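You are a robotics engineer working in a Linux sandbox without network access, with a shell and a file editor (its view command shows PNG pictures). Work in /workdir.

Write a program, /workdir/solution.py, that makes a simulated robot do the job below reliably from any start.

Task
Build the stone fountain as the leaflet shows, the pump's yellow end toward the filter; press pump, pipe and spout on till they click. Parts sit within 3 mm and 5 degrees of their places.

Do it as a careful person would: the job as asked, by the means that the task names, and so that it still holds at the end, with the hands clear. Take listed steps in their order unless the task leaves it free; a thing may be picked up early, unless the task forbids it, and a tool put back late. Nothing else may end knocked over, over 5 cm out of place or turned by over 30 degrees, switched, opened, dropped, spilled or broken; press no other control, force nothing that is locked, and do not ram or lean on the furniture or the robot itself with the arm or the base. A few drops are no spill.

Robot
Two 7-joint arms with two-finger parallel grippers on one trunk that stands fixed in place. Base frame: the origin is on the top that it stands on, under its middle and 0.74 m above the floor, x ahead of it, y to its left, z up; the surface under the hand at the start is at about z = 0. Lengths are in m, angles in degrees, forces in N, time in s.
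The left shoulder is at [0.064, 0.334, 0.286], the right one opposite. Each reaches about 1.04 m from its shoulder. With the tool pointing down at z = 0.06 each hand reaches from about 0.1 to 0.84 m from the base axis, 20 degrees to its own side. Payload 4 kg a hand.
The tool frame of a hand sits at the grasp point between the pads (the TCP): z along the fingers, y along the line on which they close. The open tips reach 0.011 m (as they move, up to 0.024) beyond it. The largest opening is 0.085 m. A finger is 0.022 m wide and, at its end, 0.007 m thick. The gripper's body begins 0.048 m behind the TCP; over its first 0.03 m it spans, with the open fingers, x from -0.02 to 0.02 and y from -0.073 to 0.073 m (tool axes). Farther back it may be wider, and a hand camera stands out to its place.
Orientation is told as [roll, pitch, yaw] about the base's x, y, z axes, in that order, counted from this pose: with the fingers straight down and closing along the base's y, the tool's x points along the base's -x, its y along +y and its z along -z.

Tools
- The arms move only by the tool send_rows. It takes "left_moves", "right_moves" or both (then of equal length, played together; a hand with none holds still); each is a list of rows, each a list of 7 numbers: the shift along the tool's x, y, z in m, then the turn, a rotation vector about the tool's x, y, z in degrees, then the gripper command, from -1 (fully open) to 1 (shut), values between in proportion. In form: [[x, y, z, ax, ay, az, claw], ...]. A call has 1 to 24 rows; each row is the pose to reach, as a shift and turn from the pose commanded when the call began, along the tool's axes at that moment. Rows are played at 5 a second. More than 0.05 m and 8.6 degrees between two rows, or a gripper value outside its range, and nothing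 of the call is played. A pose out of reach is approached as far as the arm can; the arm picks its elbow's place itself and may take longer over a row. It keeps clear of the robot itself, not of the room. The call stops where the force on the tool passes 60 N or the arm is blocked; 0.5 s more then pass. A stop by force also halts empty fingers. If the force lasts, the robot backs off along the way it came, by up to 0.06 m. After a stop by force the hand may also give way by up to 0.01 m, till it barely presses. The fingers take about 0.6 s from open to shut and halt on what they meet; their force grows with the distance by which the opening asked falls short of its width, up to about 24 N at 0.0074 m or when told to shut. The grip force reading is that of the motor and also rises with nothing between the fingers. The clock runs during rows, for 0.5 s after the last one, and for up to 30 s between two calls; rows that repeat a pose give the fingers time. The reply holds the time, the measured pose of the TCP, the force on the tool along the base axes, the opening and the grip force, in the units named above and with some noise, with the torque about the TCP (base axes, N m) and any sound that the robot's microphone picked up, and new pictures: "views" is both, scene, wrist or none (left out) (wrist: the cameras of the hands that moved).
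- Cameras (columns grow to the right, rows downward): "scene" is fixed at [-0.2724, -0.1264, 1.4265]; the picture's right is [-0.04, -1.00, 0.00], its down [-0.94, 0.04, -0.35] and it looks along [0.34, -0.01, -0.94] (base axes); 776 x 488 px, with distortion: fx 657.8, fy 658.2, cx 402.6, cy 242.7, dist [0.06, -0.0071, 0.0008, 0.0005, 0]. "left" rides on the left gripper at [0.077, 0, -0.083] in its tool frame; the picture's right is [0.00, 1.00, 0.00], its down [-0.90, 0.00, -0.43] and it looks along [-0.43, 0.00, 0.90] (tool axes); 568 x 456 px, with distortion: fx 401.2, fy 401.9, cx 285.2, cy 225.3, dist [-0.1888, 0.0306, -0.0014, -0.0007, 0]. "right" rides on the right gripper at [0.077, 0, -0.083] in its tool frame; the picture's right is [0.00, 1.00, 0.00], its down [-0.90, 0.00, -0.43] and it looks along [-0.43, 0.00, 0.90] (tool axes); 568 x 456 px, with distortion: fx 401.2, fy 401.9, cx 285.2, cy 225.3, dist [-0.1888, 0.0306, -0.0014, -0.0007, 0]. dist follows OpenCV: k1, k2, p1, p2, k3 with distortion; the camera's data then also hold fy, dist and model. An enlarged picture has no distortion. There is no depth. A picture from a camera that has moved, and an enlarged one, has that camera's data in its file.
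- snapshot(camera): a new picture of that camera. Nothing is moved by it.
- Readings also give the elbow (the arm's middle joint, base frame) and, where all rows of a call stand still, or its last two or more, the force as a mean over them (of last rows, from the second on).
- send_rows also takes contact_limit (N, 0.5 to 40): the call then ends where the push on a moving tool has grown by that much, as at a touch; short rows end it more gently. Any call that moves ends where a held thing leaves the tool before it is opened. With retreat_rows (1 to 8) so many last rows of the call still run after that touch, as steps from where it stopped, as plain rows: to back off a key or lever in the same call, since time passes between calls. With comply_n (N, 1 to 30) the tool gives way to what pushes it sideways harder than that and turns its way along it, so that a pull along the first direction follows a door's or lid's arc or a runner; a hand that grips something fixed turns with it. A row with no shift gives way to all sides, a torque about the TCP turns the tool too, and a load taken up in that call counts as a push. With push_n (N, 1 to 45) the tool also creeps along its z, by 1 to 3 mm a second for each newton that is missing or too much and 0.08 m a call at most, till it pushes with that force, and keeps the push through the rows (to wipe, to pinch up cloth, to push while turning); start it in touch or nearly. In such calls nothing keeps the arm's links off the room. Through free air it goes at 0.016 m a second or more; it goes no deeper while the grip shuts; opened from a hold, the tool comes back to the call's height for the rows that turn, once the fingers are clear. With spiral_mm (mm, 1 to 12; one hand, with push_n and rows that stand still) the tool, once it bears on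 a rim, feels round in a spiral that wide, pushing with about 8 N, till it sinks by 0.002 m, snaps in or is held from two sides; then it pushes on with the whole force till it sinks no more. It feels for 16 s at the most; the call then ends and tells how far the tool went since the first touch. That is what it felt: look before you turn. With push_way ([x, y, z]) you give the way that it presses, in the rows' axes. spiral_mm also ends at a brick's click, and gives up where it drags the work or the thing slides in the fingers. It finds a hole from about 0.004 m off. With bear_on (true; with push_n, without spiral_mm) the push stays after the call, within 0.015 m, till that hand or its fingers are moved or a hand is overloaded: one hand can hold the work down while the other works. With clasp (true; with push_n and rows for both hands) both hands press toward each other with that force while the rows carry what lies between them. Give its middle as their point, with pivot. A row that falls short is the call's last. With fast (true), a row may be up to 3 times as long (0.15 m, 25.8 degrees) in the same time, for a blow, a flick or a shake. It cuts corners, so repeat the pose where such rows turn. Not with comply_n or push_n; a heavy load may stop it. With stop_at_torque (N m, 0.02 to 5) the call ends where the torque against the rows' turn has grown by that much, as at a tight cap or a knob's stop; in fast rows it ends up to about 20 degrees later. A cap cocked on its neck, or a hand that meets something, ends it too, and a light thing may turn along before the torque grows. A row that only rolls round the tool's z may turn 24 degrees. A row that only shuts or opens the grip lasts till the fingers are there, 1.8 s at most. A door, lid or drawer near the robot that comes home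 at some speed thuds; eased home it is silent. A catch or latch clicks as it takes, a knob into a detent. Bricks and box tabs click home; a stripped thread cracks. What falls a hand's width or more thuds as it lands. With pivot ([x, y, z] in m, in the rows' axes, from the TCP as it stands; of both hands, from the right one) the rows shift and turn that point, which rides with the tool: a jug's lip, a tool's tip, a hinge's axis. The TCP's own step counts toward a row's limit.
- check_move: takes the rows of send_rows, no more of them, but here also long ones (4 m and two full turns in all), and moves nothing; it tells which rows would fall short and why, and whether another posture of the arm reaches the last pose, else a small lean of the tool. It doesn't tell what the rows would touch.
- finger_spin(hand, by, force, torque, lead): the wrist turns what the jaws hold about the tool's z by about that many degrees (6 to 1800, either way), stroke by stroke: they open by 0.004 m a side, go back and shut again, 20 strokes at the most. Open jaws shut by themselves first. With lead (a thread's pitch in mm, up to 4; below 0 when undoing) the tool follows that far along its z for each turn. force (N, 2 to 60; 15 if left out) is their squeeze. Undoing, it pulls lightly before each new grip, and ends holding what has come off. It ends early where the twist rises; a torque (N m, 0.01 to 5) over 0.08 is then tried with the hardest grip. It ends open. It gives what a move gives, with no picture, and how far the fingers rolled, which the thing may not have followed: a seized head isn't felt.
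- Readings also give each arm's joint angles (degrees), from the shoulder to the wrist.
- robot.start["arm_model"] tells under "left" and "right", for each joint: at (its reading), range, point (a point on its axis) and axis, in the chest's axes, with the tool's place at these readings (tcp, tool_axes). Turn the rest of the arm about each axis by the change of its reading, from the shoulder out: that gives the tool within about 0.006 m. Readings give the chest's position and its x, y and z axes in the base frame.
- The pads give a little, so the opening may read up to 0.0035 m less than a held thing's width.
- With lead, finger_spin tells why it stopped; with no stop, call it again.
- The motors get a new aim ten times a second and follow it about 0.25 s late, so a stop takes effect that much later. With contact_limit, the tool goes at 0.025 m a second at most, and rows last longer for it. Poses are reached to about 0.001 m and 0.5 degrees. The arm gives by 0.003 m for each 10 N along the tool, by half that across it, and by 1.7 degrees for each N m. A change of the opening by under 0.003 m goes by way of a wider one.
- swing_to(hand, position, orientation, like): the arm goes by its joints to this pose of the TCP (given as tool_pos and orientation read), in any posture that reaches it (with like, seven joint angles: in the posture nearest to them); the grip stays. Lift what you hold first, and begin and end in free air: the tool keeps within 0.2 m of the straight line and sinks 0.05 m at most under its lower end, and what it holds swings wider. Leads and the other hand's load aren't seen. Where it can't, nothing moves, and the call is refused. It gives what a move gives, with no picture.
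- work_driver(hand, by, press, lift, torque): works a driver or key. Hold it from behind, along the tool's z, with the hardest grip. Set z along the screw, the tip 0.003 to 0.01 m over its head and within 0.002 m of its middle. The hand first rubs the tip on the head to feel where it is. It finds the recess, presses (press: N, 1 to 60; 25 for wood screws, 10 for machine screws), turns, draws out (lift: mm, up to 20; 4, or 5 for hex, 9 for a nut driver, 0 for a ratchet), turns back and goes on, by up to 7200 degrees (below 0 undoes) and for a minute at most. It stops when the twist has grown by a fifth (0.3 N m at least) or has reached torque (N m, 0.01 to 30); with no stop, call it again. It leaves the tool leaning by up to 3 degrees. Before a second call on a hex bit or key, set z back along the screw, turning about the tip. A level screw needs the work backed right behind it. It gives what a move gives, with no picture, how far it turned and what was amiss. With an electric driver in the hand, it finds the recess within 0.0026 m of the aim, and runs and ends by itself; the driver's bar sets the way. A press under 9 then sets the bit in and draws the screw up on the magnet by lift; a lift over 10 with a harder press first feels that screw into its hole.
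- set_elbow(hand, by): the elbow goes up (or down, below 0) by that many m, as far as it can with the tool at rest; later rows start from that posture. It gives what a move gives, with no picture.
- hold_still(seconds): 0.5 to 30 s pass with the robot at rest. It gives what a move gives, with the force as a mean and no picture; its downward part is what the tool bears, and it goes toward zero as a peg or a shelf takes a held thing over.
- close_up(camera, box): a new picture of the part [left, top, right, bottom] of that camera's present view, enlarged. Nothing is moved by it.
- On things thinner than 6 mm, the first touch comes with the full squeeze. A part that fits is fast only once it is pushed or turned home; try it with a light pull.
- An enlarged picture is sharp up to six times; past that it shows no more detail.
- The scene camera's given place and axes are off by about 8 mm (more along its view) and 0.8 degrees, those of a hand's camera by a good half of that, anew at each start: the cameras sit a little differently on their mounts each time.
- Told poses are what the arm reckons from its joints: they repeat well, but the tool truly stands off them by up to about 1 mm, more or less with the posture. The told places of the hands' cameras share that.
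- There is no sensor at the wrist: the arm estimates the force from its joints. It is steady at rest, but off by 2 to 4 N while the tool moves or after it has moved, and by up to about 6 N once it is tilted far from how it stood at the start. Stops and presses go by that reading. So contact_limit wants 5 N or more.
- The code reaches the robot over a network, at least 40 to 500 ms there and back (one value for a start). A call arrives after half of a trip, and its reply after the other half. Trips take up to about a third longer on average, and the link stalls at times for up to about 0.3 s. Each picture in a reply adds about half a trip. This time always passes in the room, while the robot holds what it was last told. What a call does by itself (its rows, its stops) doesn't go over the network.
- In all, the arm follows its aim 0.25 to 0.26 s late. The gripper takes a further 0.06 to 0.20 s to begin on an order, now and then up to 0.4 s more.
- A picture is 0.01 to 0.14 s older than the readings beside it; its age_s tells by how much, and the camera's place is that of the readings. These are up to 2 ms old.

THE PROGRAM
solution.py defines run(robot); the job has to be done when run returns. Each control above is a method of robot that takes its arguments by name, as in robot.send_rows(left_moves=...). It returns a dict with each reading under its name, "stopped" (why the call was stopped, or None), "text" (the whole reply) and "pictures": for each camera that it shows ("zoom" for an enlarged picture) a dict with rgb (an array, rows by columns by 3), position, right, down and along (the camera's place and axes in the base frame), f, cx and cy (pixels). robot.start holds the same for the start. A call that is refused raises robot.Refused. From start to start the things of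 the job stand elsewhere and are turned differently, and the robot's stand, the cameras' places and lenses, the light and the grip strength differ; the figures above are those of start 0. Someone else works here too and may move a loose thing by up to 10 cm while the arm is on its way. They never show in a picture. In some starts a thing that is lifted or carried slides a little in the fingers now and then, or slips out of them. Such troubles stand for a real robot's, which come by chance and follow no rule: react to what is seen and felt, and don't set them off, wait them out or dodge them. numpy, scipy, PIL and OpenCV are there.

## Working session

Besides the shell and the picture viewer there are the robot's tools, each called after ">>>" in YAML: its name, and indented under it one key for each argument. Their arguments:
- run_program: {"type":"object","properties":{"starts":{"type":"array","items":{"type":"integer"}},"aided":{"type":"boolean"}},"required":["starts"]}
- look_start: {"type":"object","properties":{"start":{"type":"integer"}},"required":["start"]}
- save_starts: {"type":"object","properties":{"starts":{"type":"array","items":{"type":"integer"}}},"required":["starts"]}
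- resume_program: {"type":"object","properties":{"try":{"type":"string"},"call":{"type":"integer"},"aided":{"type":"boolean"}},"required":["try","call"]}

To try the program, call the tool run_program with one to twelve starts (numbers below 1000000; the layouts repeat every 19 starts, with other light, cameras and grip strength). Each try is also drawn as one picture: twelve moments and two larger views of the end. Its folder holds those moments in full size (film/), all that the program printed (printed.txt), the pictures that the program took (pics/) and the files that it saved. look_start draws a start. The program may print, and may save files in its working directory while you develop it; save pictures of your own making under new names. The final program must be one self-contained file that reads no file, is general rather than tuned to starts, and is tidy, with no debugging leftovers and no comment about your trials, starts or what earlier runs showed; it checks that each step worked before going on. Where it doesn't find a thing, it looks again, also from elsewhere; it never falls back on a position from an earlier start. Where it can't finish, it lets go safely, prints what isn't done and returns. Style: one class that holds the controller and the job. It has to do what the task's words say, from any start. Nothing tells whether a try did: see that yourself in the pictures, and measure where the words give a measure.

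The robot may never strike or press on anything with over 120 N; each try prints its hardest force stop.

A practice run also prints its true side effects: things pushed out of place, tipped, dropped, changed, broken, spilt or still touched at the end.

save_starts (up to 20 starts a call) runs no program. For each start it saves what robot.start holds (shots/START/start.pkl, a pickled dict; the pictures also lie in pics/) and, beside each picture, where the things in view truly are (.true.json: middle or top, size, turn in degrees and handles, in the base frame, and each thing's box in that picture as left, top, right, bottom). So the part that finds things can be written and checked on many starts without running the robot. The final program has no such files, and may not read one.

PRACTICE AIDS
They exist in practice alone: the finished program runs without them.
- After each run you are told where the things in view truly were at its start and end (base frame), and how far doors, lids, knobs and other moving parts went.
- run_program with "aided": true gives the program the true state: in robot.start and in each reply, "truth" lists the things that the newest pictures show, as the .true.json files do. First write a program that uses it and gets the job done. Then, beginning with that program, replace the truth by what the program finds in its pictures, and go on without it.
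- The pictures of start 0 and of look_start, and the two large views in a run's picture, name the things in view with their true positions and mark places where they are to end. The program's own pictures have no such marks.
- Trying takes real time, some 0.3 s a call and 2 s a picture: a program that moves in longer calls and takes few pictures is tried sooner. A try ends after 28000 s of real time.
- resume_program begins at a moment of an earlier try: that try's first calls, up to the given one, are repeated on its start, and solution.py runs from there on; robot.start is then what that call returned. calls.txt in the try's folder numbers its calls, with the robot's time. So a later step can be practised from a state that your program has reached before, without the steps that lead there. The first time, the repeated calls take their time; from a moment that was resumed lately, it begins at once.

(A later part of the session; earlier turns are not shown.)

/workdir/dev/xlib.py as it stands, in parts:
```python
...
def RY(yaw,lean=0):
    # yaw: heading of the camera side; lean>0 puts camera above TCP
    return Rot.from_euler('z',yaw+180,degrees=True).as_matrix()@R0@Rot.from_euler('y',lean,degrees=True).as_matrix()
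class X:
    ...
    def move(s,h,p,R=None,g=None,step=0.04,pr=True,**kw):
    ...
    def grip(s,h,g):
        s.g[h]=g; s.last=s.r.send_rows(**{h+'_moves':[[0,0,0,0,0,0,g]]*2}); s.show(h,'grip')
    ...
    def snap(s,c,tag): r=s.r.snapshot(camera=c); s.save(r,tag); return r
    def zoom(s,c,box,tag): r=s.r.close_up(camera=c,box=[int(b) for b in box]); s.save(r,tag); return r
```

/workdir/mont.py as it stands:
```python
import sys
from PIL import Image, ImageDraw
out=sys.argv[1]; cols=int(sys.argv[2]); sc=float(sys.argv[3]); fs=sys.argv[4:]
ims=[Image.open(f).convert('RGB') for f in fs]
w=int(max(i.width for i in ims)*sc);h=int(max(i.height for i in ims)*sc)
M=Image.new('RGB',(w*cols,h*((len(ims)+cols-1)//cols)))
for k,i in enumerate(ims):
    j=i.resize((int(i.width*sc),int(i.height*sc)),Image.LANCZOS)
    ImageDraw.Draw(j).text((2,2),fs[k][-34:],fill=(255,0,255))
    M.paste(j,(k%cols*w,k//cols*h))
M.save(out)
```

```bash
cd /workdir; head -6 runs/004_start1/printed.txt; ls runs/004_start1 runs/004_start1/*/; cat runs/004_start1/calls.txt | cut -c1-200
```

```text
/workdir/runs/004_start1 ['.link', 'solution.py', 'printed.txt', 'pics'] True
[{'name': 'fountain basin', 'centre': [0.386, -0.081, 0.032], 'size': [0.22, 0.22, 0.064], 'yaw': -93.0, 'tilt': 0, 'foot_top_z': [0.0, 0.064]}, {'name': 'filter block', 'centre': [0.256, 0.203, 0.016], 'size': [0.02, 0.036, 0.032], 'yaw': -91.0, 'tilt': 0, 'foot_top_z': [0.0, 0.032]}, {'name': 'basin cover', 'centre': [0.53, 0.273, 0.01], 'size': [0.192, 0.192, 0.019], 'yaw': 81.0, 'tilt': 0, 'foot_top_z': [0.0, 0.019]}, {'name': 'large black stone', 'centre': [0.476, -0.465, 0.012], 'size': [0.103, 0.057, 0.023], 'yaw': -77.0, 'tilt': 0, 'foot_top_z': [0.0, 0.023]}, {'name': 'red stone', 'ce
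{'stopped': None, 'text': "left hand would fall short: row 1, 2 (row 1: the arm would meet the robot's body; short by 0.218 m and 0.0 degrees; no clear posture reaches the last pose from here)", 'left hand would fall short': "row 1, 2 (row 1: the arm would meet the robot's body; short by 0.218 m and 0.0 degrees; no clear posture reaches the last pose from here)", 'pictures': {}}
{'stopped': None, 'text': 'every row is in reach', 'every row is in reach': '', 'pictures': {}}
{'stopped': None, 'text': 'every row is in reach', 'every row is in reach': '', 'pictures': {}}
swing left 10.5 [0.3503, 0.0496, 0.3003] [-0.1, 0.2, 179.7] F [1.5, 0.5, 0.2] o 0.0852 0.0 q [42.2, 13.9, -2.3, 91.8, 0.8, 74.3, -44.3] err [ 0.3 -0.4  0.3] [ 0.1 -0.2 -0.3]   
runs/004_start1:
calls.txt
film
film.png
h0.pkl
h1.pkl
h2.pkl
h3.pkl
h3l.pkl
h4.pkl
h4l.pkl
h5.pkl
h6.pkl
pics
printed.txt
solution.py

runs/004_start1/film/:
00_0s.png
01_0s.png
02_10s.png
03_10s.png
04_16s.png
05_16s.png
06_22s.png
07_22s.png
08_22s.png
09_22s.png
10_22s.png
11_22s.png

runs/004_start1/pics/:
000_left.json
000_left.png
000_right.json
000_right.png
000_scene.json
000_scene.png
007_right.json
007_right.png
009_right.json
009_right.png
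012_right.json
012_right.png
014_right.json
014_right.png
015_left.json
015_left.png
017_right.json
017_right.png
018_left.json
018_left.png
021_right.json
021_right.png
022_scene.json
022_scene.png
1 0.1 s check_move
2 0.3 s check_move
3 0.5 s check_move
4 10.5 s swing_to
5 10.8 s snapshot
6 12.6 s send_rows
7 12.8 s snapshot
8 15.9 s send_rows
9 16.1 s snapshot
10 17.5 s send_rows
11 17.6 s snapshot
12 17.9 s snapshot
13 19.6 s send_rows
14 19.8 s snapshot
15 20.1 s snapshot
16 21.6 s send_rows
17 21.8 s snapshot
18 22.1 s snapshot
```

View /workdir/runs/004_start1/film.png

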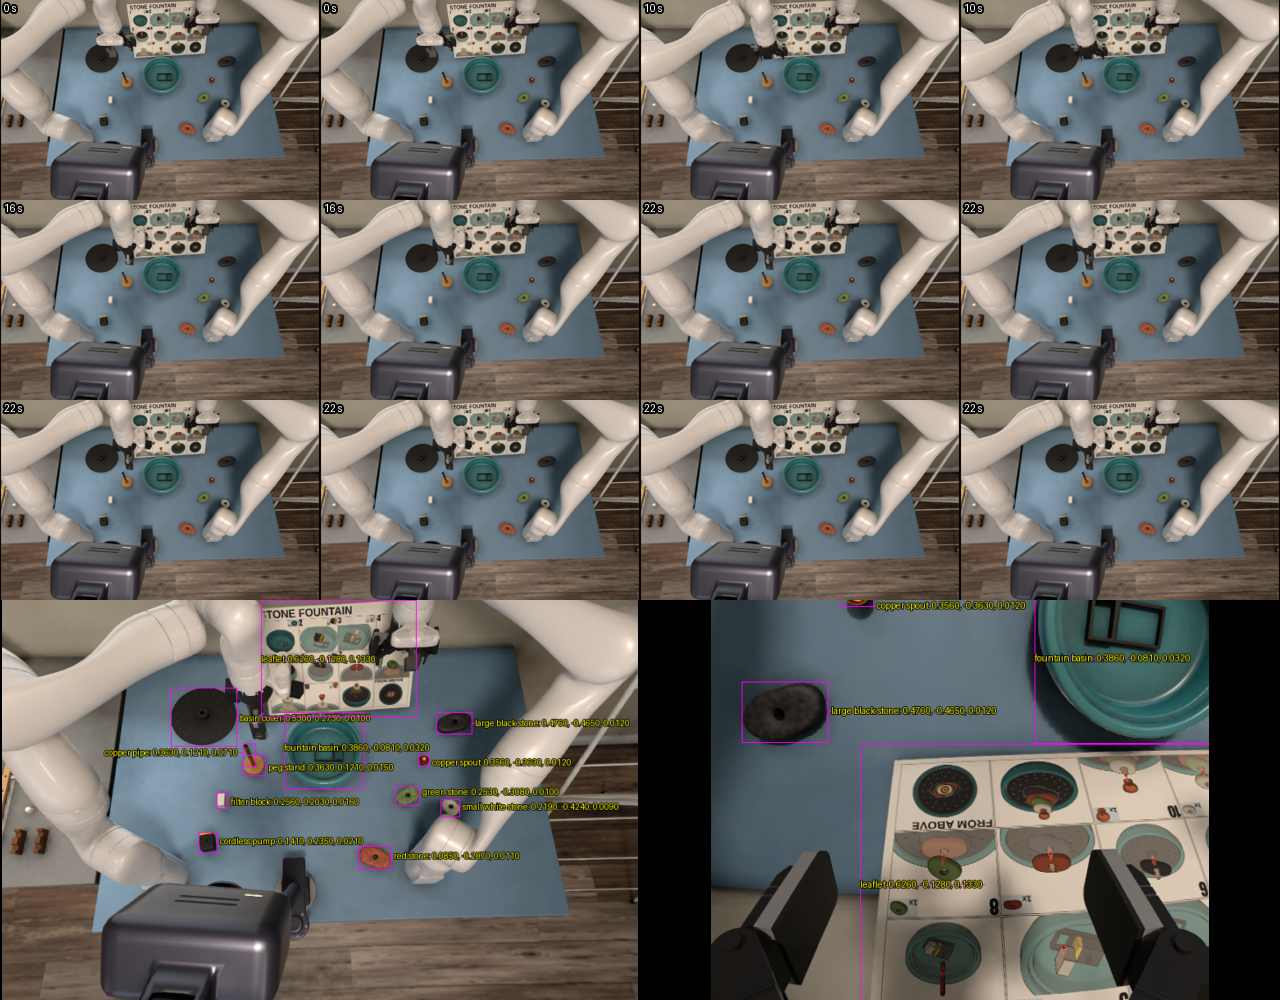

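```bash
cd /workdir; cat >> dev/xlib.py <<'E'
def proj(p,P):
    d=np.array(P)-p['position']; z=d@p['along']; a=d@p['right']/z; b=d@p['down']/z
    if 'dist' in p:
        k=p['dist']; r=a*a+b*b; m=1+k[0]*r+k[1]*r*r; a,b=a*m+2*k[2]*a*b+k[3]*(r+2*a*a),b*m+k[2]*(r+2*b*b)+2*k[3]*a*b
    return np.stack([p['cx']+p['f']*a,p['cy']+p.get('fy',p['f'])*b],-1)
CAM=np.array([0.077,0,-0.083]); LOOK=np.array([-0.431,0,0.9023])
def view(P,d,R): return np.array(P)-R@(CAM+LOOK*d)
E
cat > dev/x1.py <<'E'
def run(robot):
    x=X(robot); T=x.T; sc=robot.start['pictures']['scene']
    x.move('right',[0.4,-0.55,0.33],RY(-110))
    x.move('right',[0.4,-0.55,0.33],RY(-20))
    x.move('left',[0.35,0.05,0.35],RY(-90))
    p=np.array([0.38,-0.12,0.35])
    def z(tag):
        c=proj(sc,p+[0,0.09,0]); x.zoom('scene',[c[0]-100,c[1]-80,c[0]+100,c[1]+80],tag)
    x.move('left',p,RY(-90,90)); z('h0')
    x.grip('left',0.35); z('h1')
    Rr=RY(-90,90)@Rot.from_euler('z',90,degrees=True).as_matrix()
    x.move('left',p,Rr); z('h2')
    x.grip('left',-1); z('h3')
    x.move('left',[0.35,0.05,0.35],RY(-50,25.5))
    for n,d,h in [('fountain basin',0.25,'left'),('copper pipe',0.25,'left'),('basin cover',0.25,'left'),('filter block',0.2,'left'),('copper spout',0.18,'right'),('large black stone',0.2,'right')]:
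        R=RY(-50 if h=='left' else -20,25.5 if n not in('filter block','copper spout') else 0)
        P=view(T[n]['centre'],d,R)
        x.move(h,[P[0],P[1],0.22],R); x.move(h,P,R); x.snap(h,n.split()[-1]); x.zoom(h,[285-100,225-80,285+100,225+80],n.split()[-1]+'z'); x.move(h,[P[0],P[1],0.22],R)
    r=x.snap('scene','s')
    c=proj(sc,np.array(T['leaflet']['centre'])+[-0.06,-0.15,-0.085]); x.zoom('scene',[c[0]-32,c[1]-22,c[0]+32,c[1]+22],'leaf')
    R=RY(0,65); P=view(np.array(T['leaflet']['centre'])+[-0.06,-0.15,-0.085],0.22,R)
    x.move('right',[P[0],P[1],0.25],R); x.move('right',P,R); x.snap('right','leafh'); x.zoom('right',[285-120,225-100,285+120,225+100],'leafz')
E
cat dev/xlib.py dev/x1.py > solution.py
```

```text
(no output)
```

>>> run_program:
  starts: [1]
  aided: true

```text
start 1: the program ran to its end; ended at 52 s after 48 calls; force stops 0; side effects: none; picture: runs/005_start1/film.png
truly, at the start (base frame, m): fountain basin middle [0.386, -0.081, 0.032], turned -93.0 degrees; filter block middle [0.256, 0.203, 0.016], turned -91.0 degrees; basin cover middle [0.53, 0.273, 0.01], turned 81.0 degrees; large black stone middle [0.476, -0.465, 0.012], turned -77.0 degrees; red stone middle [0.085, -0.207, 0.011], turned -111.0 degrees; green stone middle [0.253, -0.308, 0.01], turned 113.0 degrees; small white stone middle [0.219, -0.424, 0.009], turned 44.0 degrees; cordless pump middle [0.141, 0.235, 0.021], turned 8.0 degrees; copper pipe middle [0.363, 0.121, 0.071], turned 62.0 degrees; copper spout middle [0.356, -0.363, 0.012], turned -139.0 degrees; leaflet middle [0.626, -0.128, 0.133], turned -88.0 degrees; peg stand middle [0.363, 0.121, 0.015], turned 62.0 degrees
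truly, at the end (base frame, m): fountain basin middle [0.386, -0.081, 0.032], turned -93.0 degrees; filter block middle [0.256, 0.203, 0.016], turned -91.0 degrees; basin cover middle [0.53, 0.273, 0.01], turned 81.0 degrees; large black stone middle [0.476, -0.465, 0.012], turned -77.0 degrees; red stone middle [0.085, -0.207, 0.011], turned -111.0 degrees; green stone middle [0.253, -0.308, 0.01], turned 113.0 degrees; small white stone middle [0.219, -0.424, 0.009], turned 44.0 degrees; cordless pump middle [0.141, 0.235, 0.021], turned 8.0 degrees; copper pipe middle [0.363, 0.121, 0.071], turned 62.0 degrees; copper spout middle [0.356, -0.363, 0.012], turned -139.0 degrees; peg stand middle [0.363, 0.121, 0.015], turned 62.0 degrees; leaflet middle [0.626, -0.128, 0.133], turned -88.0 degrees
-0.2  -0.01]   
move left 35.1 [0.5081, 0.2992, 0.1518] [-0.1, 25.6, 129.9] F [0.1, -0.6, 0.3] o 0.0852 0.0 q [36.4, 40.6, 72.7, 118.3, -72.6, 69.7, 122.6] err [-0.3  0.4 -0.1] [-0.02 -0.13 -0.06]   
move left 36.9 [0.509, 0.2984, 0.2203] [0.2, 25.3, 130.1] F [-1.5, -0.5, 0.5] o 0.0852 0.0 q [42.0, 34.3, 79.8, 112.0, -62.9, 74.0, 111.5] err [ 0.6 -0.4  0.3] [0.04 0.27 0.01]   
move left 38.9 [0.2623, 0.1954, 0.22] [-0.3, 0.0, 130.2] F [0.0, 0.3, 0.5] o 0.0852 0.2 q [104.5, 46.3, 122.0, 128.1, -38.1, 82.5, 83.0] err [ 0.4 -0.6  0. ] [ 0.19 -0.23  0.2 ]   
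move left 40.2 [0.2607, 0.1959, 0.1135] [0.2, -0.3, 130.2] F [0.6, -0.5, 0.4] o 0.0852 0.0 q [93.9, 51.4, 102.8, 140.1, -54.7, 68.7, 93.5] err [-1.2 -0.1  0. ] [0.1  0.35 0.2 ]   
move left 42.3 [0.2618, 0.1958, 0.2199] [0.0, 0.0, 129.7] F [-0.6, 0.0, 0.3] o 0.0852 0.0 q [104.9, 45.3, 121.6, 128.2, -37.8, 81.8, 82.9] err [-0.1 -0.2 -0.1] [ 0.   0.  -0.3]   
move right 43.2 [0.4264, -0.4398, 0.3192] [-0.4, -0.4, 45.0] F [-0.8, -1.1, 1.2] o 0.0852 0.1 q [-57.6, 63.4, -122.1, 91.8, 59.1, 117.1, 175.4] err [ 69.9 -76.6  99.2] [   0.57   -0.36 -115.  ]   
move right 44.1 [0.4248, -0.4381, 0.3169] [-0.5, -0.4, 45.9] F [-1.3, -1.4, 0.9] o 0.0852 0.1 q [-57.5, 63.6, -122.2, 92.5, 59.1, 116.9, 175.6] err [ 68.3 -74.9 225.5] [   0.6    -0.47 -114.1 ]   
move right 45.5 [0.4243, -0.4364, 0.3148] [-0.4, -0.4, 46.4] F [-0.9, -1.8, 1.2] o 0.0852 0.0 q [-57.0, 64.3, -122.8, 93.0, 59.3, 117.4, 175.1] err [ 67.8 -73.2  94.8] [   0.57   -0.35 -113.6 ]   
move right 46.3 [0.4243, -0.4364, 0.315] [-0.4, -0.4, 46.9] F [-0.3, -1.7, 1.2] o 0.0852 0.0 q [-57.0, 64.4, -122.9, 92.9, 59.4, 117.5, 175.6] err [-20.1  17.1  95. ] [  29.82    6.65 -110.79]   
move right 47.2 [0.4232, -0.4352, 0.3129] [-0.9, -0.4, 47.3] F [-0.1, -0.8, 1.8] o 0.0852 0.1 q [-57.0, 64.4, -123.0, 93.8, 59.5, 117.1, 175.4] err [-21.2  18.3 209. ] [  29.89    6.18 -110.29]   
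move right 48.6 [0.4235, -0.4351, 0.3116] [-0.8, -0.4, 47.8] F [-0.5, -0.5, 1.4] o 0.0852 0.0 q [-57.0, 64.6, -123.0, 93.9, 59.6, 117.2, 175.8] err [-20.9  18.4  91.6] [  29.79    6.42 -109.83]   
move right 50.1 [0.4235, -0.4322, 0.3107] [-2.0, 0.1, 48.8] F [-0.4, -1.1, 0.7] o 0.0852 0.0 q [-56.4, 64.2, -122.9, 94.9, 60.0, 117.0, 175.7] err [ -45.3 -154.2   60.7] [  73.16   30.8  -113.07]   
move right 51.0 [0.4233, -0.4262, 0.3047] [-4.1, 0.7, 51.6] F [-0.4, -1.2, 0.5] o 0.0852 0.0 q [-55.0, 64.8, -123.7, 97.6, 61.5, 117.4, 175.5] err [ -45.5 -148.2  191.7] [  71.77   29.82 -109.92]
```

```bash
cd /workdir; d=$(ls -d runs/* | tail -1); cut -c1-220 $d/printed.txt | head -22; python mont.py pics/a.png 2 1.2 $(ls $d/pics/*zoom.png | head -4);  python mont.py pics/b.png 3 1 $(ls $d/pics/*zoom.png | tail -n +5)
```

```text
move right 2.0 [0.4279, -0.4431, 0.3206] [0.0, -0.4, 44.0] F [-0.9, -1.3, 1.3] o 0.0852 0.0 q [-57.6, 63.4, -121.9, 90.8, 59.1, 117.4, 175.3] err [ 27.9 106.9  -9.4] [  0.34  -0.22 -26.  ]   
move right 2.8 [0.4274, -0.4422, 0.3201] [-0.1, 0.0, 44.5] F [-1.8, -1.8, 1.8] o 0.0852 0.1 q [-57.4, 63.3, -121.7, 90.9, 59.1, 117.5, 175.5] err [ 27.4 107.8  -9.9] [ 3.000e-02 -1.200e-01 -1.155e+02]   
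move left 6.7 [0.3495, 0.0498, 0.3499] [-0.1, 0.0, 89.9] F [0.6, 0.8, -0.2] o 0.0852 0.1 q [35.2, 12.9, -11.2, 84.1, 2.6, 83.2, 43.6] err [-0.5 -0.2 -0.1] [-0.  -0.1 -0.1]   
move left 9.9 [0.381, -0.1196, 0.3503] [-111.3, 90.0, -21.1] F [-1.8, 0.0, -0.1] o 0.0852 0.1 q [12.4, 34.0, -15.1, 124.1, -110.8, 73.4, 162.2] err [1.  0.4 0.3] [-0.  -0.   0.2]   
grip left 12.5 [0.3812, -0.1198, 0.3505] [-170.8, 89.9, -80.7] F [-1.3, -1.2, 1.0] o 0.028 0.0 q [12.4, 34.1, -15.1, 124.0, -110.7, 73.6, 162.2]    
move left 15.3 [0.3813, -0.1212, 0.3514] [-89.5, 53.1, 0.5] F [-1.8, -0.2, -0.5] o 0.028 0.1 q [65.9, 47.6, 63.3, 125.6, -123.9, 117.5, 175.4] err [ 1.3 -1.2  1.4] [ 0.23 53.1   0.23]   
grip left 17.1 [0.3812, -0.1212, 0.3514] [-89.4, 53.1, 0.5] F [-2.7, -0.4, 1.0] o 0.0852 0.0 q [65.9, 47.6, 63.4, 125.6, -123.9, 117.4, 175.4]    
move left 21.3 [0.35, 0.0492, 0.3491] [0.1, 25.7, 130.3] F [0.6, -0.5, -0.4] o 0.0852 0.0 q [114.7, 40.0, 125.5, 110.3, -55.0, 83.9, 65.2] err [ 0.  -0.8 -0.9] [-0.21 -0.06  0.26]   
move left 23.7 [0.3636, -0.0548, 0.2208] [-0.1, 25.5, 129.9] F [0.1, -0.4, -0.3] o 0.0852 0.0 q [107.8, 53.4, 102.9, 114.5, -74.5, 72.8, 63.9] err [-0.8  0.4  0.8] [ 0.06 -0.07 -0.06]   
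move left 24.8 [0.3644, -0.0543, 0.1737] [-0.1, 25.5, 129.9] F [-0.2, -1.1, 1.4] o 0.0852 0.0 q [105.7, 56.9, 97.6, 118.7, -81.3, 69.8, 68.9] err [ 0.   0.9 -0.2] [ 0.06 -0.07 -0.06]   
move left 27.1 [0.3646, -0.0557, 0.2195] [-0.1, 25.5, 129.9] F [-0.8, -1.0, -0.1] o 0.0852 0.0 q [107.6, 53.6, 102.6, 114.4, -74.8, 72.7, 63.9] err [ 0.2 -0.5 -0.5] [ 0.06 -0.07 -0.06]   
move left 29.0 [0.3406, 0.147, 0.22] [0.3, 25.4, 130.1] F [0.5, -0.5, 0.2] o 0.0852 0.1 q [102.2, 35.8, 119.2, 136.0, -61.1, 68.6, 97.2] err [-0.8  0.2  0. ] [-0.1   0.27 -0.03]   
move left 29.9 [0.3419, 0.1462, 0.2127] [0.3, 25.3, 130.1] F [0.1, 0.3, 0.9] o 0.0852 0.0 q [101.0, 35.9, 117.1, 136.7, -62.4, 67.5, 98.1] err [ 0.5 -0.6 -0.2] [-0.02  0.34 -0.03]   
move left 31.3 [0.3418, 0.1471, 0.2204] [-0.2, 25.7, 129.9] F [0.9, -1.2, -0.6] o 0.0852 0.0 q [102.5, 35.9, 119.4, 136.1, -61.4, 68.2, 97.4] err [0.4 0.3 0.4] [-0.04 -0.27 -0.01]   
move left 33.9 [0.5074, 0.2984, 0.2212] [-0.2, 25.6, 129.9] F [-0.8, -0.1, -0.7] o 0.0852 0.0 q [42.5, 34.0, 80.4, 112.6, -63.2, 73.8, 112.1] err [-1.  -0.4  1.2] [ 0.04 -0.2  -0.01]   
move left 35.1 [0.5081, 0.2992, 0.1518] [-0.1, 25.6, 129.9] F [0.1, -0.6, 0.3] o 0.0852 0.0 q [36.4, 40.6, 72.7, 118.3, -72.6, 69.7, 122.6] err [-0.3  0.4 -0.1] [-0.02 -0.13 -0.06]   
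move left 36.9 [0.509, 0.2984, 0.2203] [0.2, 25.3, 130.1] F [-1.5, -0.5, 0.5] o 0.0852 0.0 q [42.0, 34.3, 79.8, 112.0, -62.9, 74.0, 111.5] err [ 0.6 -0.4  0.3] [0.04 0.27 0.01]   
move left 38.9 [0.2623, 0.1954, 0.22] [-0.3, 0.0, 130.2] F [0.0, 0.3, 0.5] o 0.0852 0.2 q [104.5, 46.3, 122.0, 128.1, -38.1, 82.5, 83.0] err [ 0.4 -0.6  0. ] [ 0.19 -0.23  0.2 ]   
move left 40.2 [0.2607, 0.1959, 0.1135] [0.2, -0.3, 130.2] F [0.6, -0.5, 0.4] o 0.0852 0.0 q [93.9, 51.4, 102.8, 140.1, -54.7, 68.7, 93.5] err [-1.2 -0.1  0. ] [0.1  0.35 0.2 ]   
move left 42.3 [0.2618, 0.1958, 0.2199] [0.0, 0.0, 129.7] F [-0.6, 0.0, 0.3] o 0.0852 0.0 q [104.9, 45.3, 121.6, 128.2, -37.8, 81.8, 82.9] err [-0.1 -0.2 -0.1] [ 0.   0.  -0.3]   
move right 43.2 [0.4264, -0.4398, 0.3192] [-0.4, -0.4, 45.0] F [-0.8, -1.1, 1.2] o 0.0852 0.1 q [-57.6, 63.4, -122.1, 91.8, 59.1, 117.1, 175.4] err [ 69.9 -76.6  99.2] [   0.57   -0.36 -115.  ]   
move right 44.1 [0.4248, -0.4381, 0.3169] [-0.5, -0.4, 45.9] F [-1.3, -1.4, 0.9] o 0.0852 0.1 q [-57.5, 63.6, -122.2, 92.5, 59.1, 116.9, 175.6] err [ 68.3 -74.9 225.5] [   0.6    -0.47 -114.1 ]   
```

View /workdir/pics/a.png

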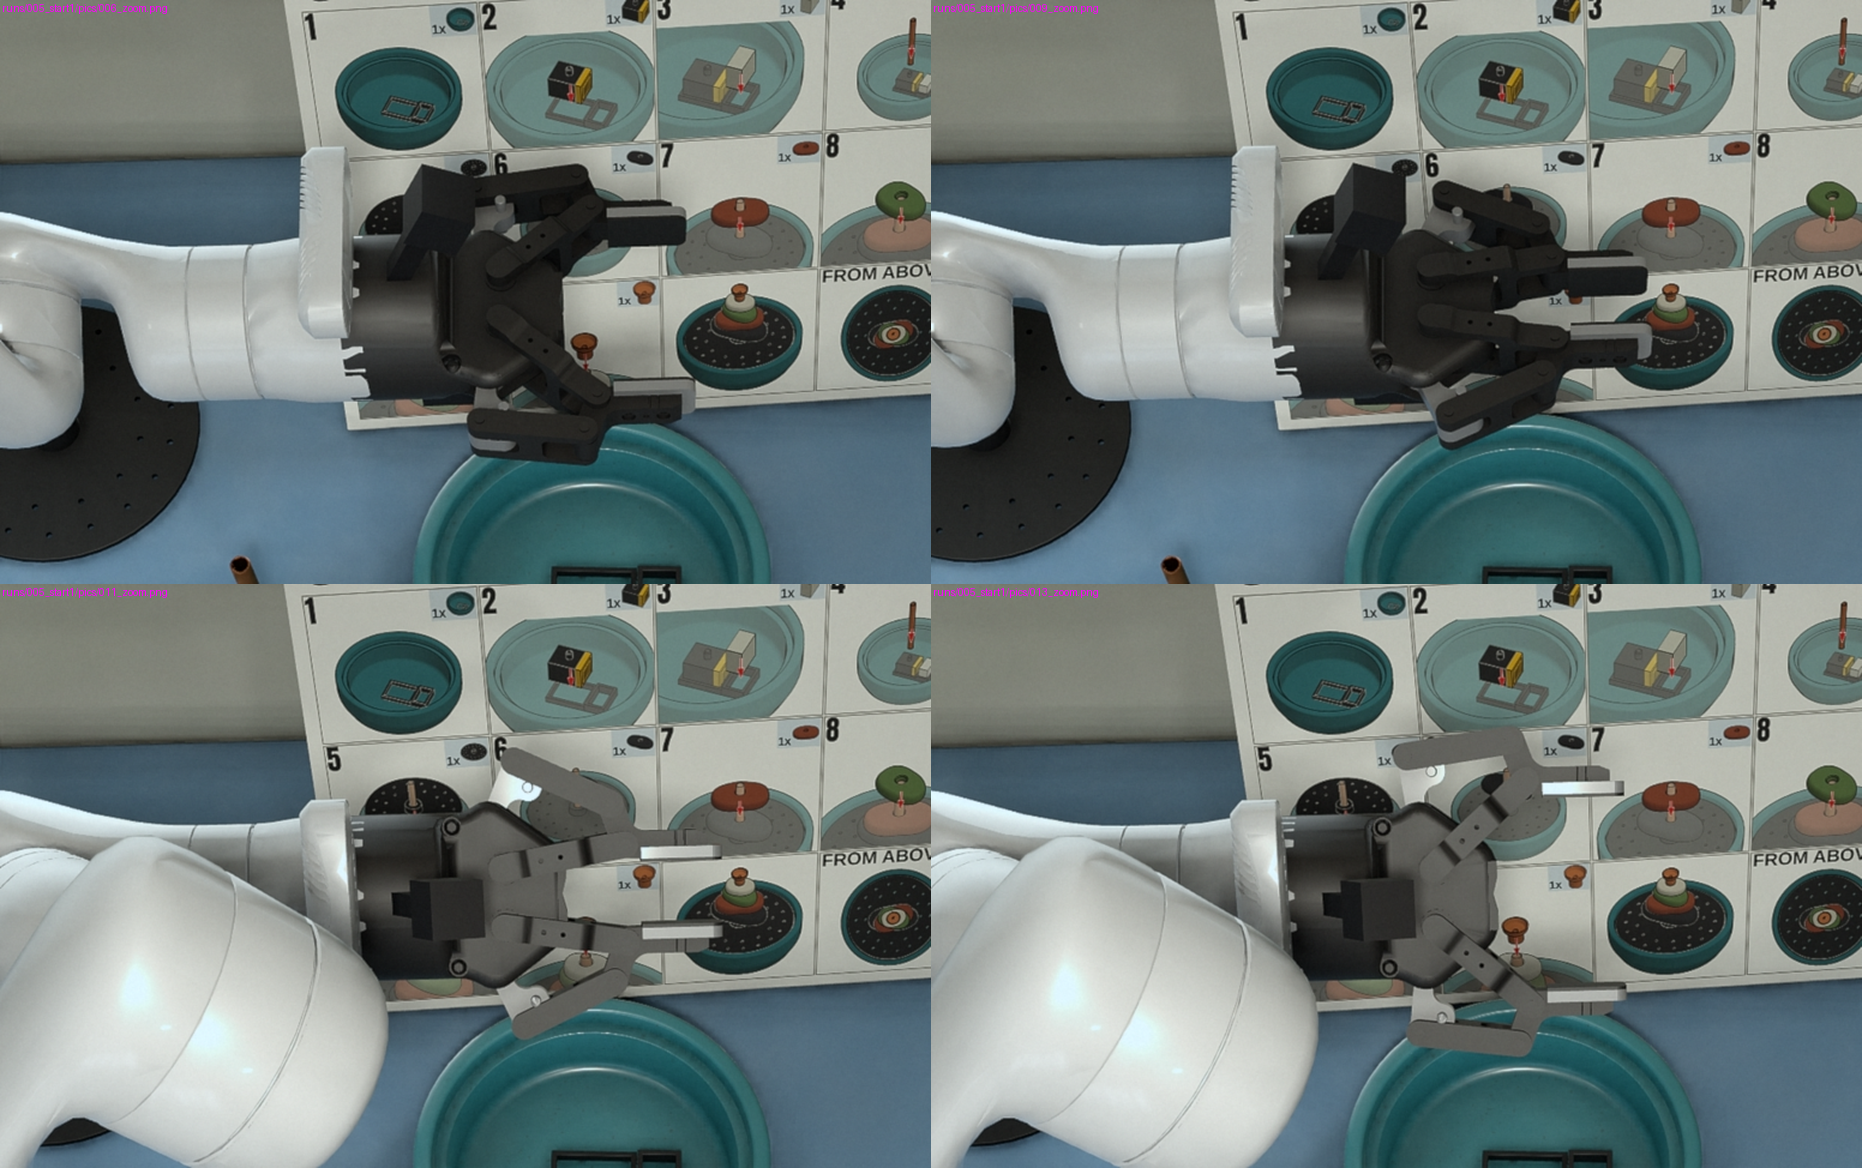

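View /workdir/pics/b.png

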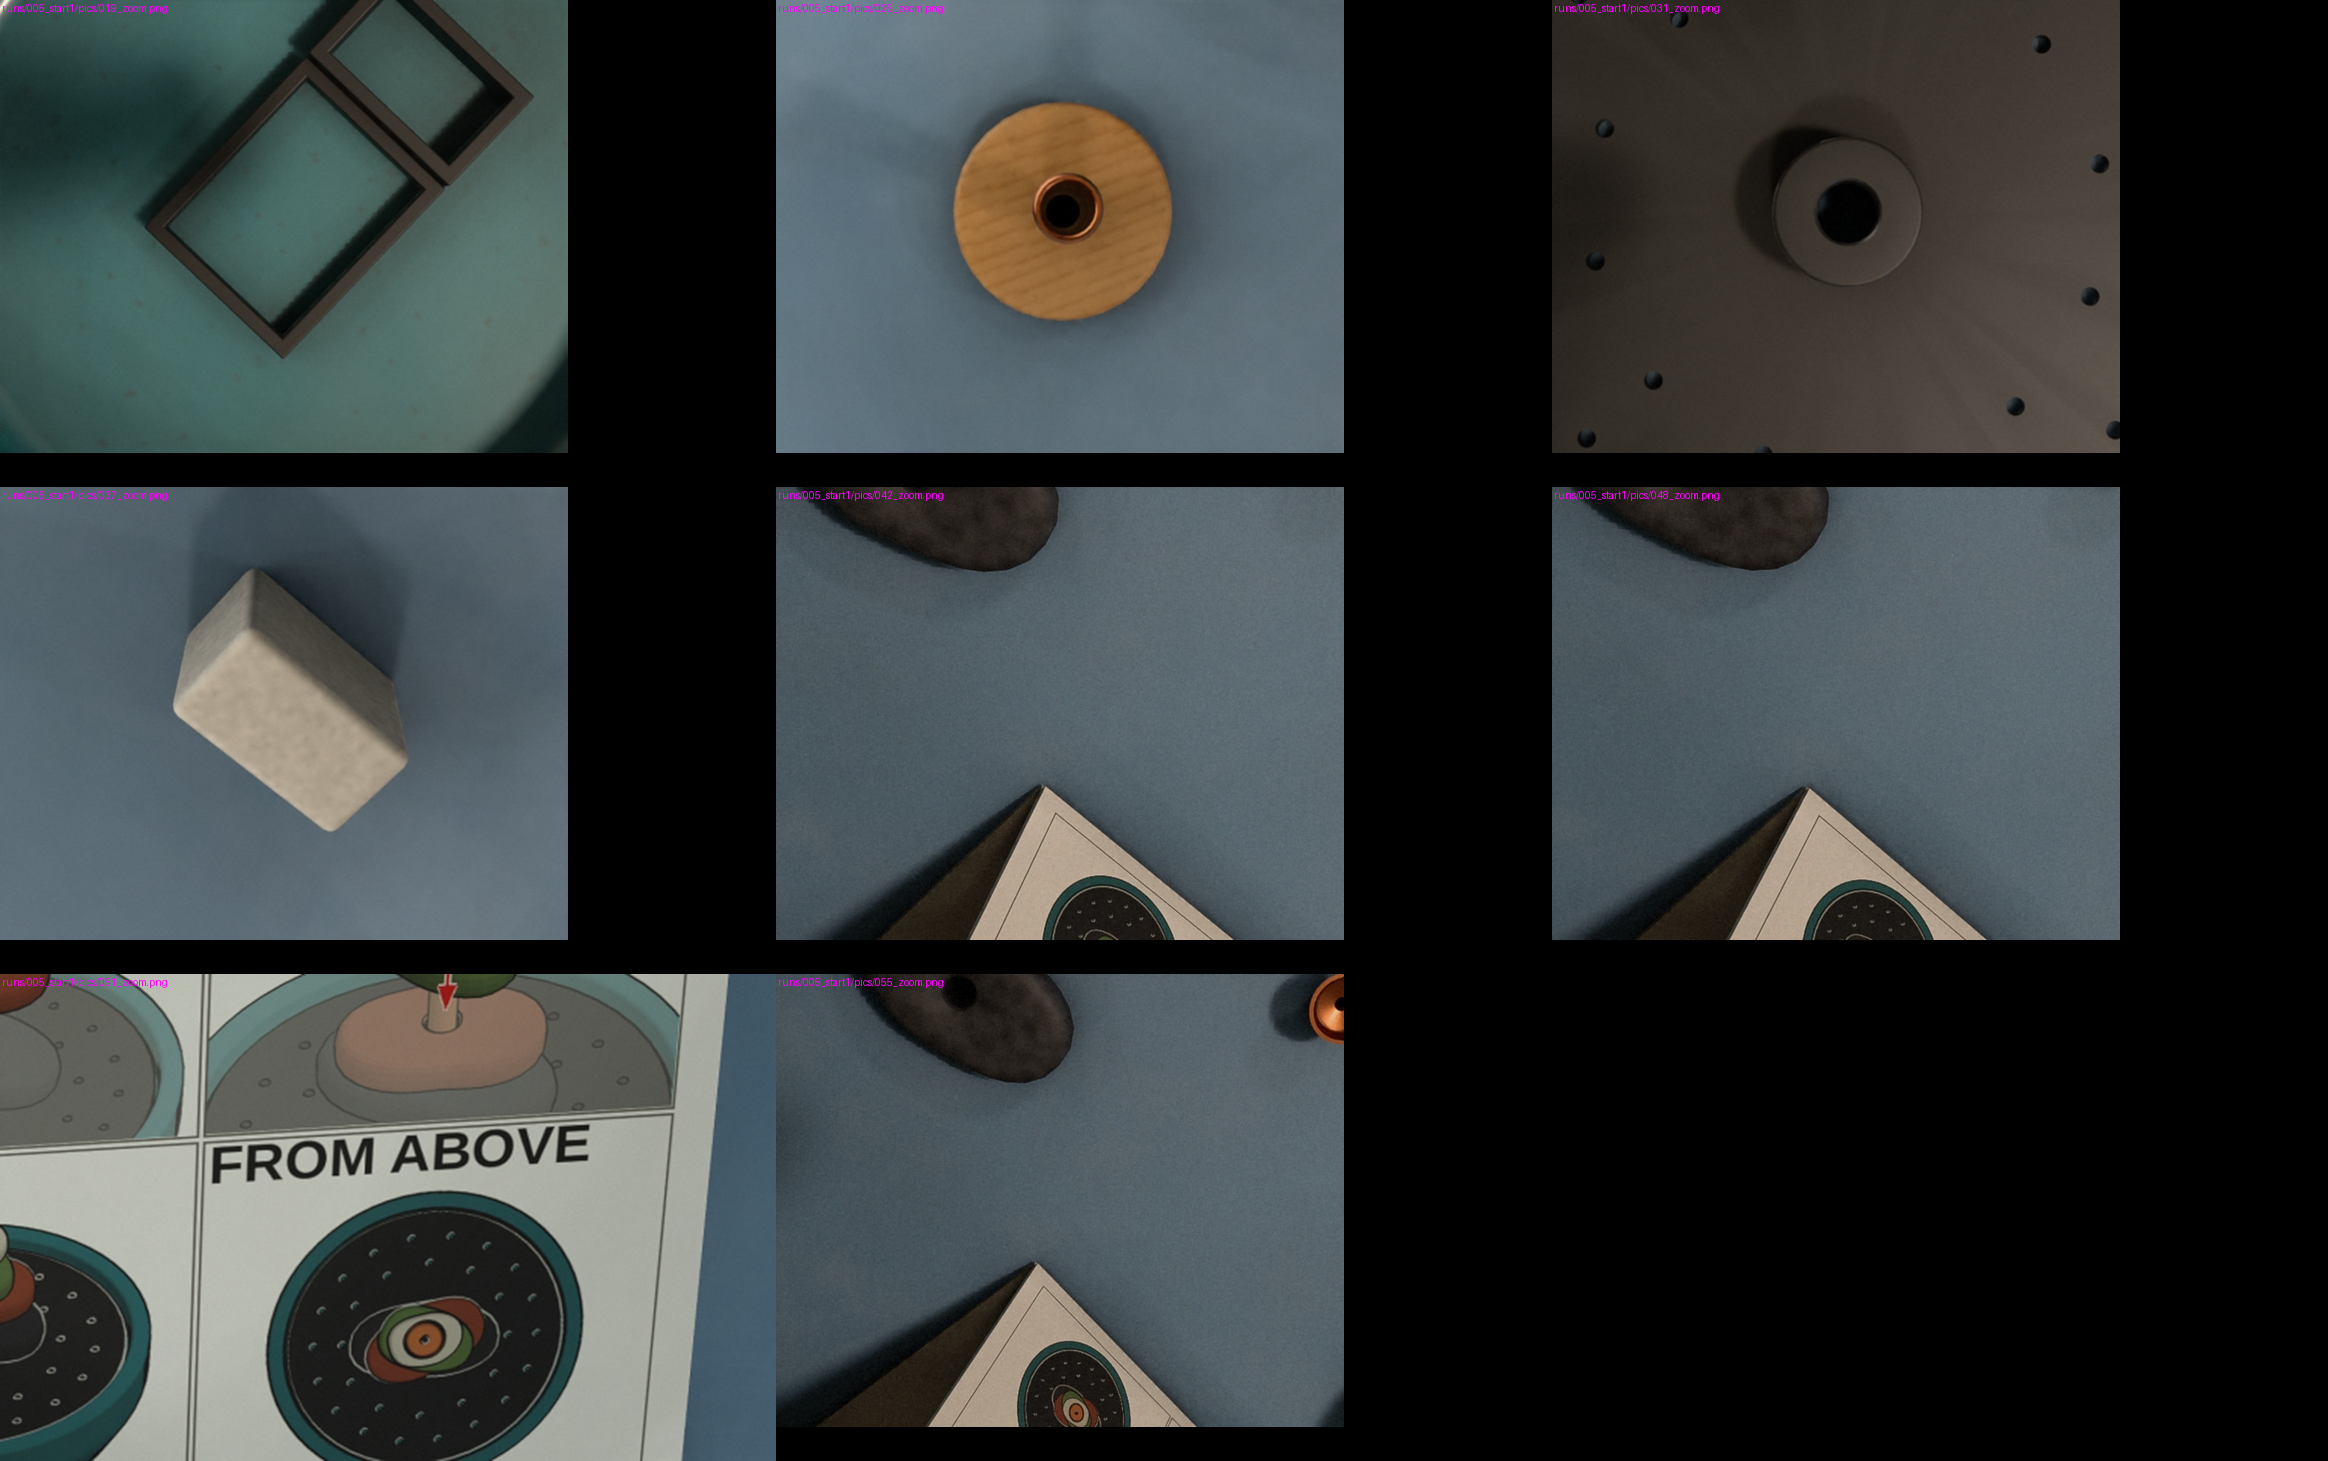

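```bash
cd /workdir
python - <<'E'
import sys; sys.path.insert(0,'dev')
from xlib import *
from scipy.optimize import least_squares
import cv2
P={s:pickle.load(open(f'shots/{s}/start.pkl','rb'))['pictures']['scene'] for s in range(9)}
def tri(o):
    r=least_squares(lambda X:np.concatenate([proj(P[s],X)-np.array(u) for s,u in o.items()]),[0,0,0.5]); print(r.x.round(3),np.abs(r.fun).max().round(1))
tri({0:(311,293),1:(306,359),4:(92,370),8:(110,328),2:(682,455)})
# top views
ims=[]
for s in [3,4,5,7]:
    xs=np.arange(0.85,-0.25,-0.0025); ys=np.arange(0.8,-1.0,-0.0025)
    G=np.stack(np.broadcast_arrays(xs[:,None],ys[None],0.),-1); uv=proj(P[s],G).astype('f4')
    im=cv2.remap(P[s]['rgb'],uv[...,0],uv[...,1],cv2.INTER_LINEAR)
    im[20::40,::4]=255; im[::4,0::40]=255; im[340,:]=[255,0,0]; im[:,320]=[255,0,0]
    ims.append(im)
cv2.imwrite('pics/a.png',np.vstack([np.hstack(ims[:2]),np.hstack(ims[2:])])[...,::-1])
E
```

```text
[-0.094 -0.018  0.805] 27.5
```

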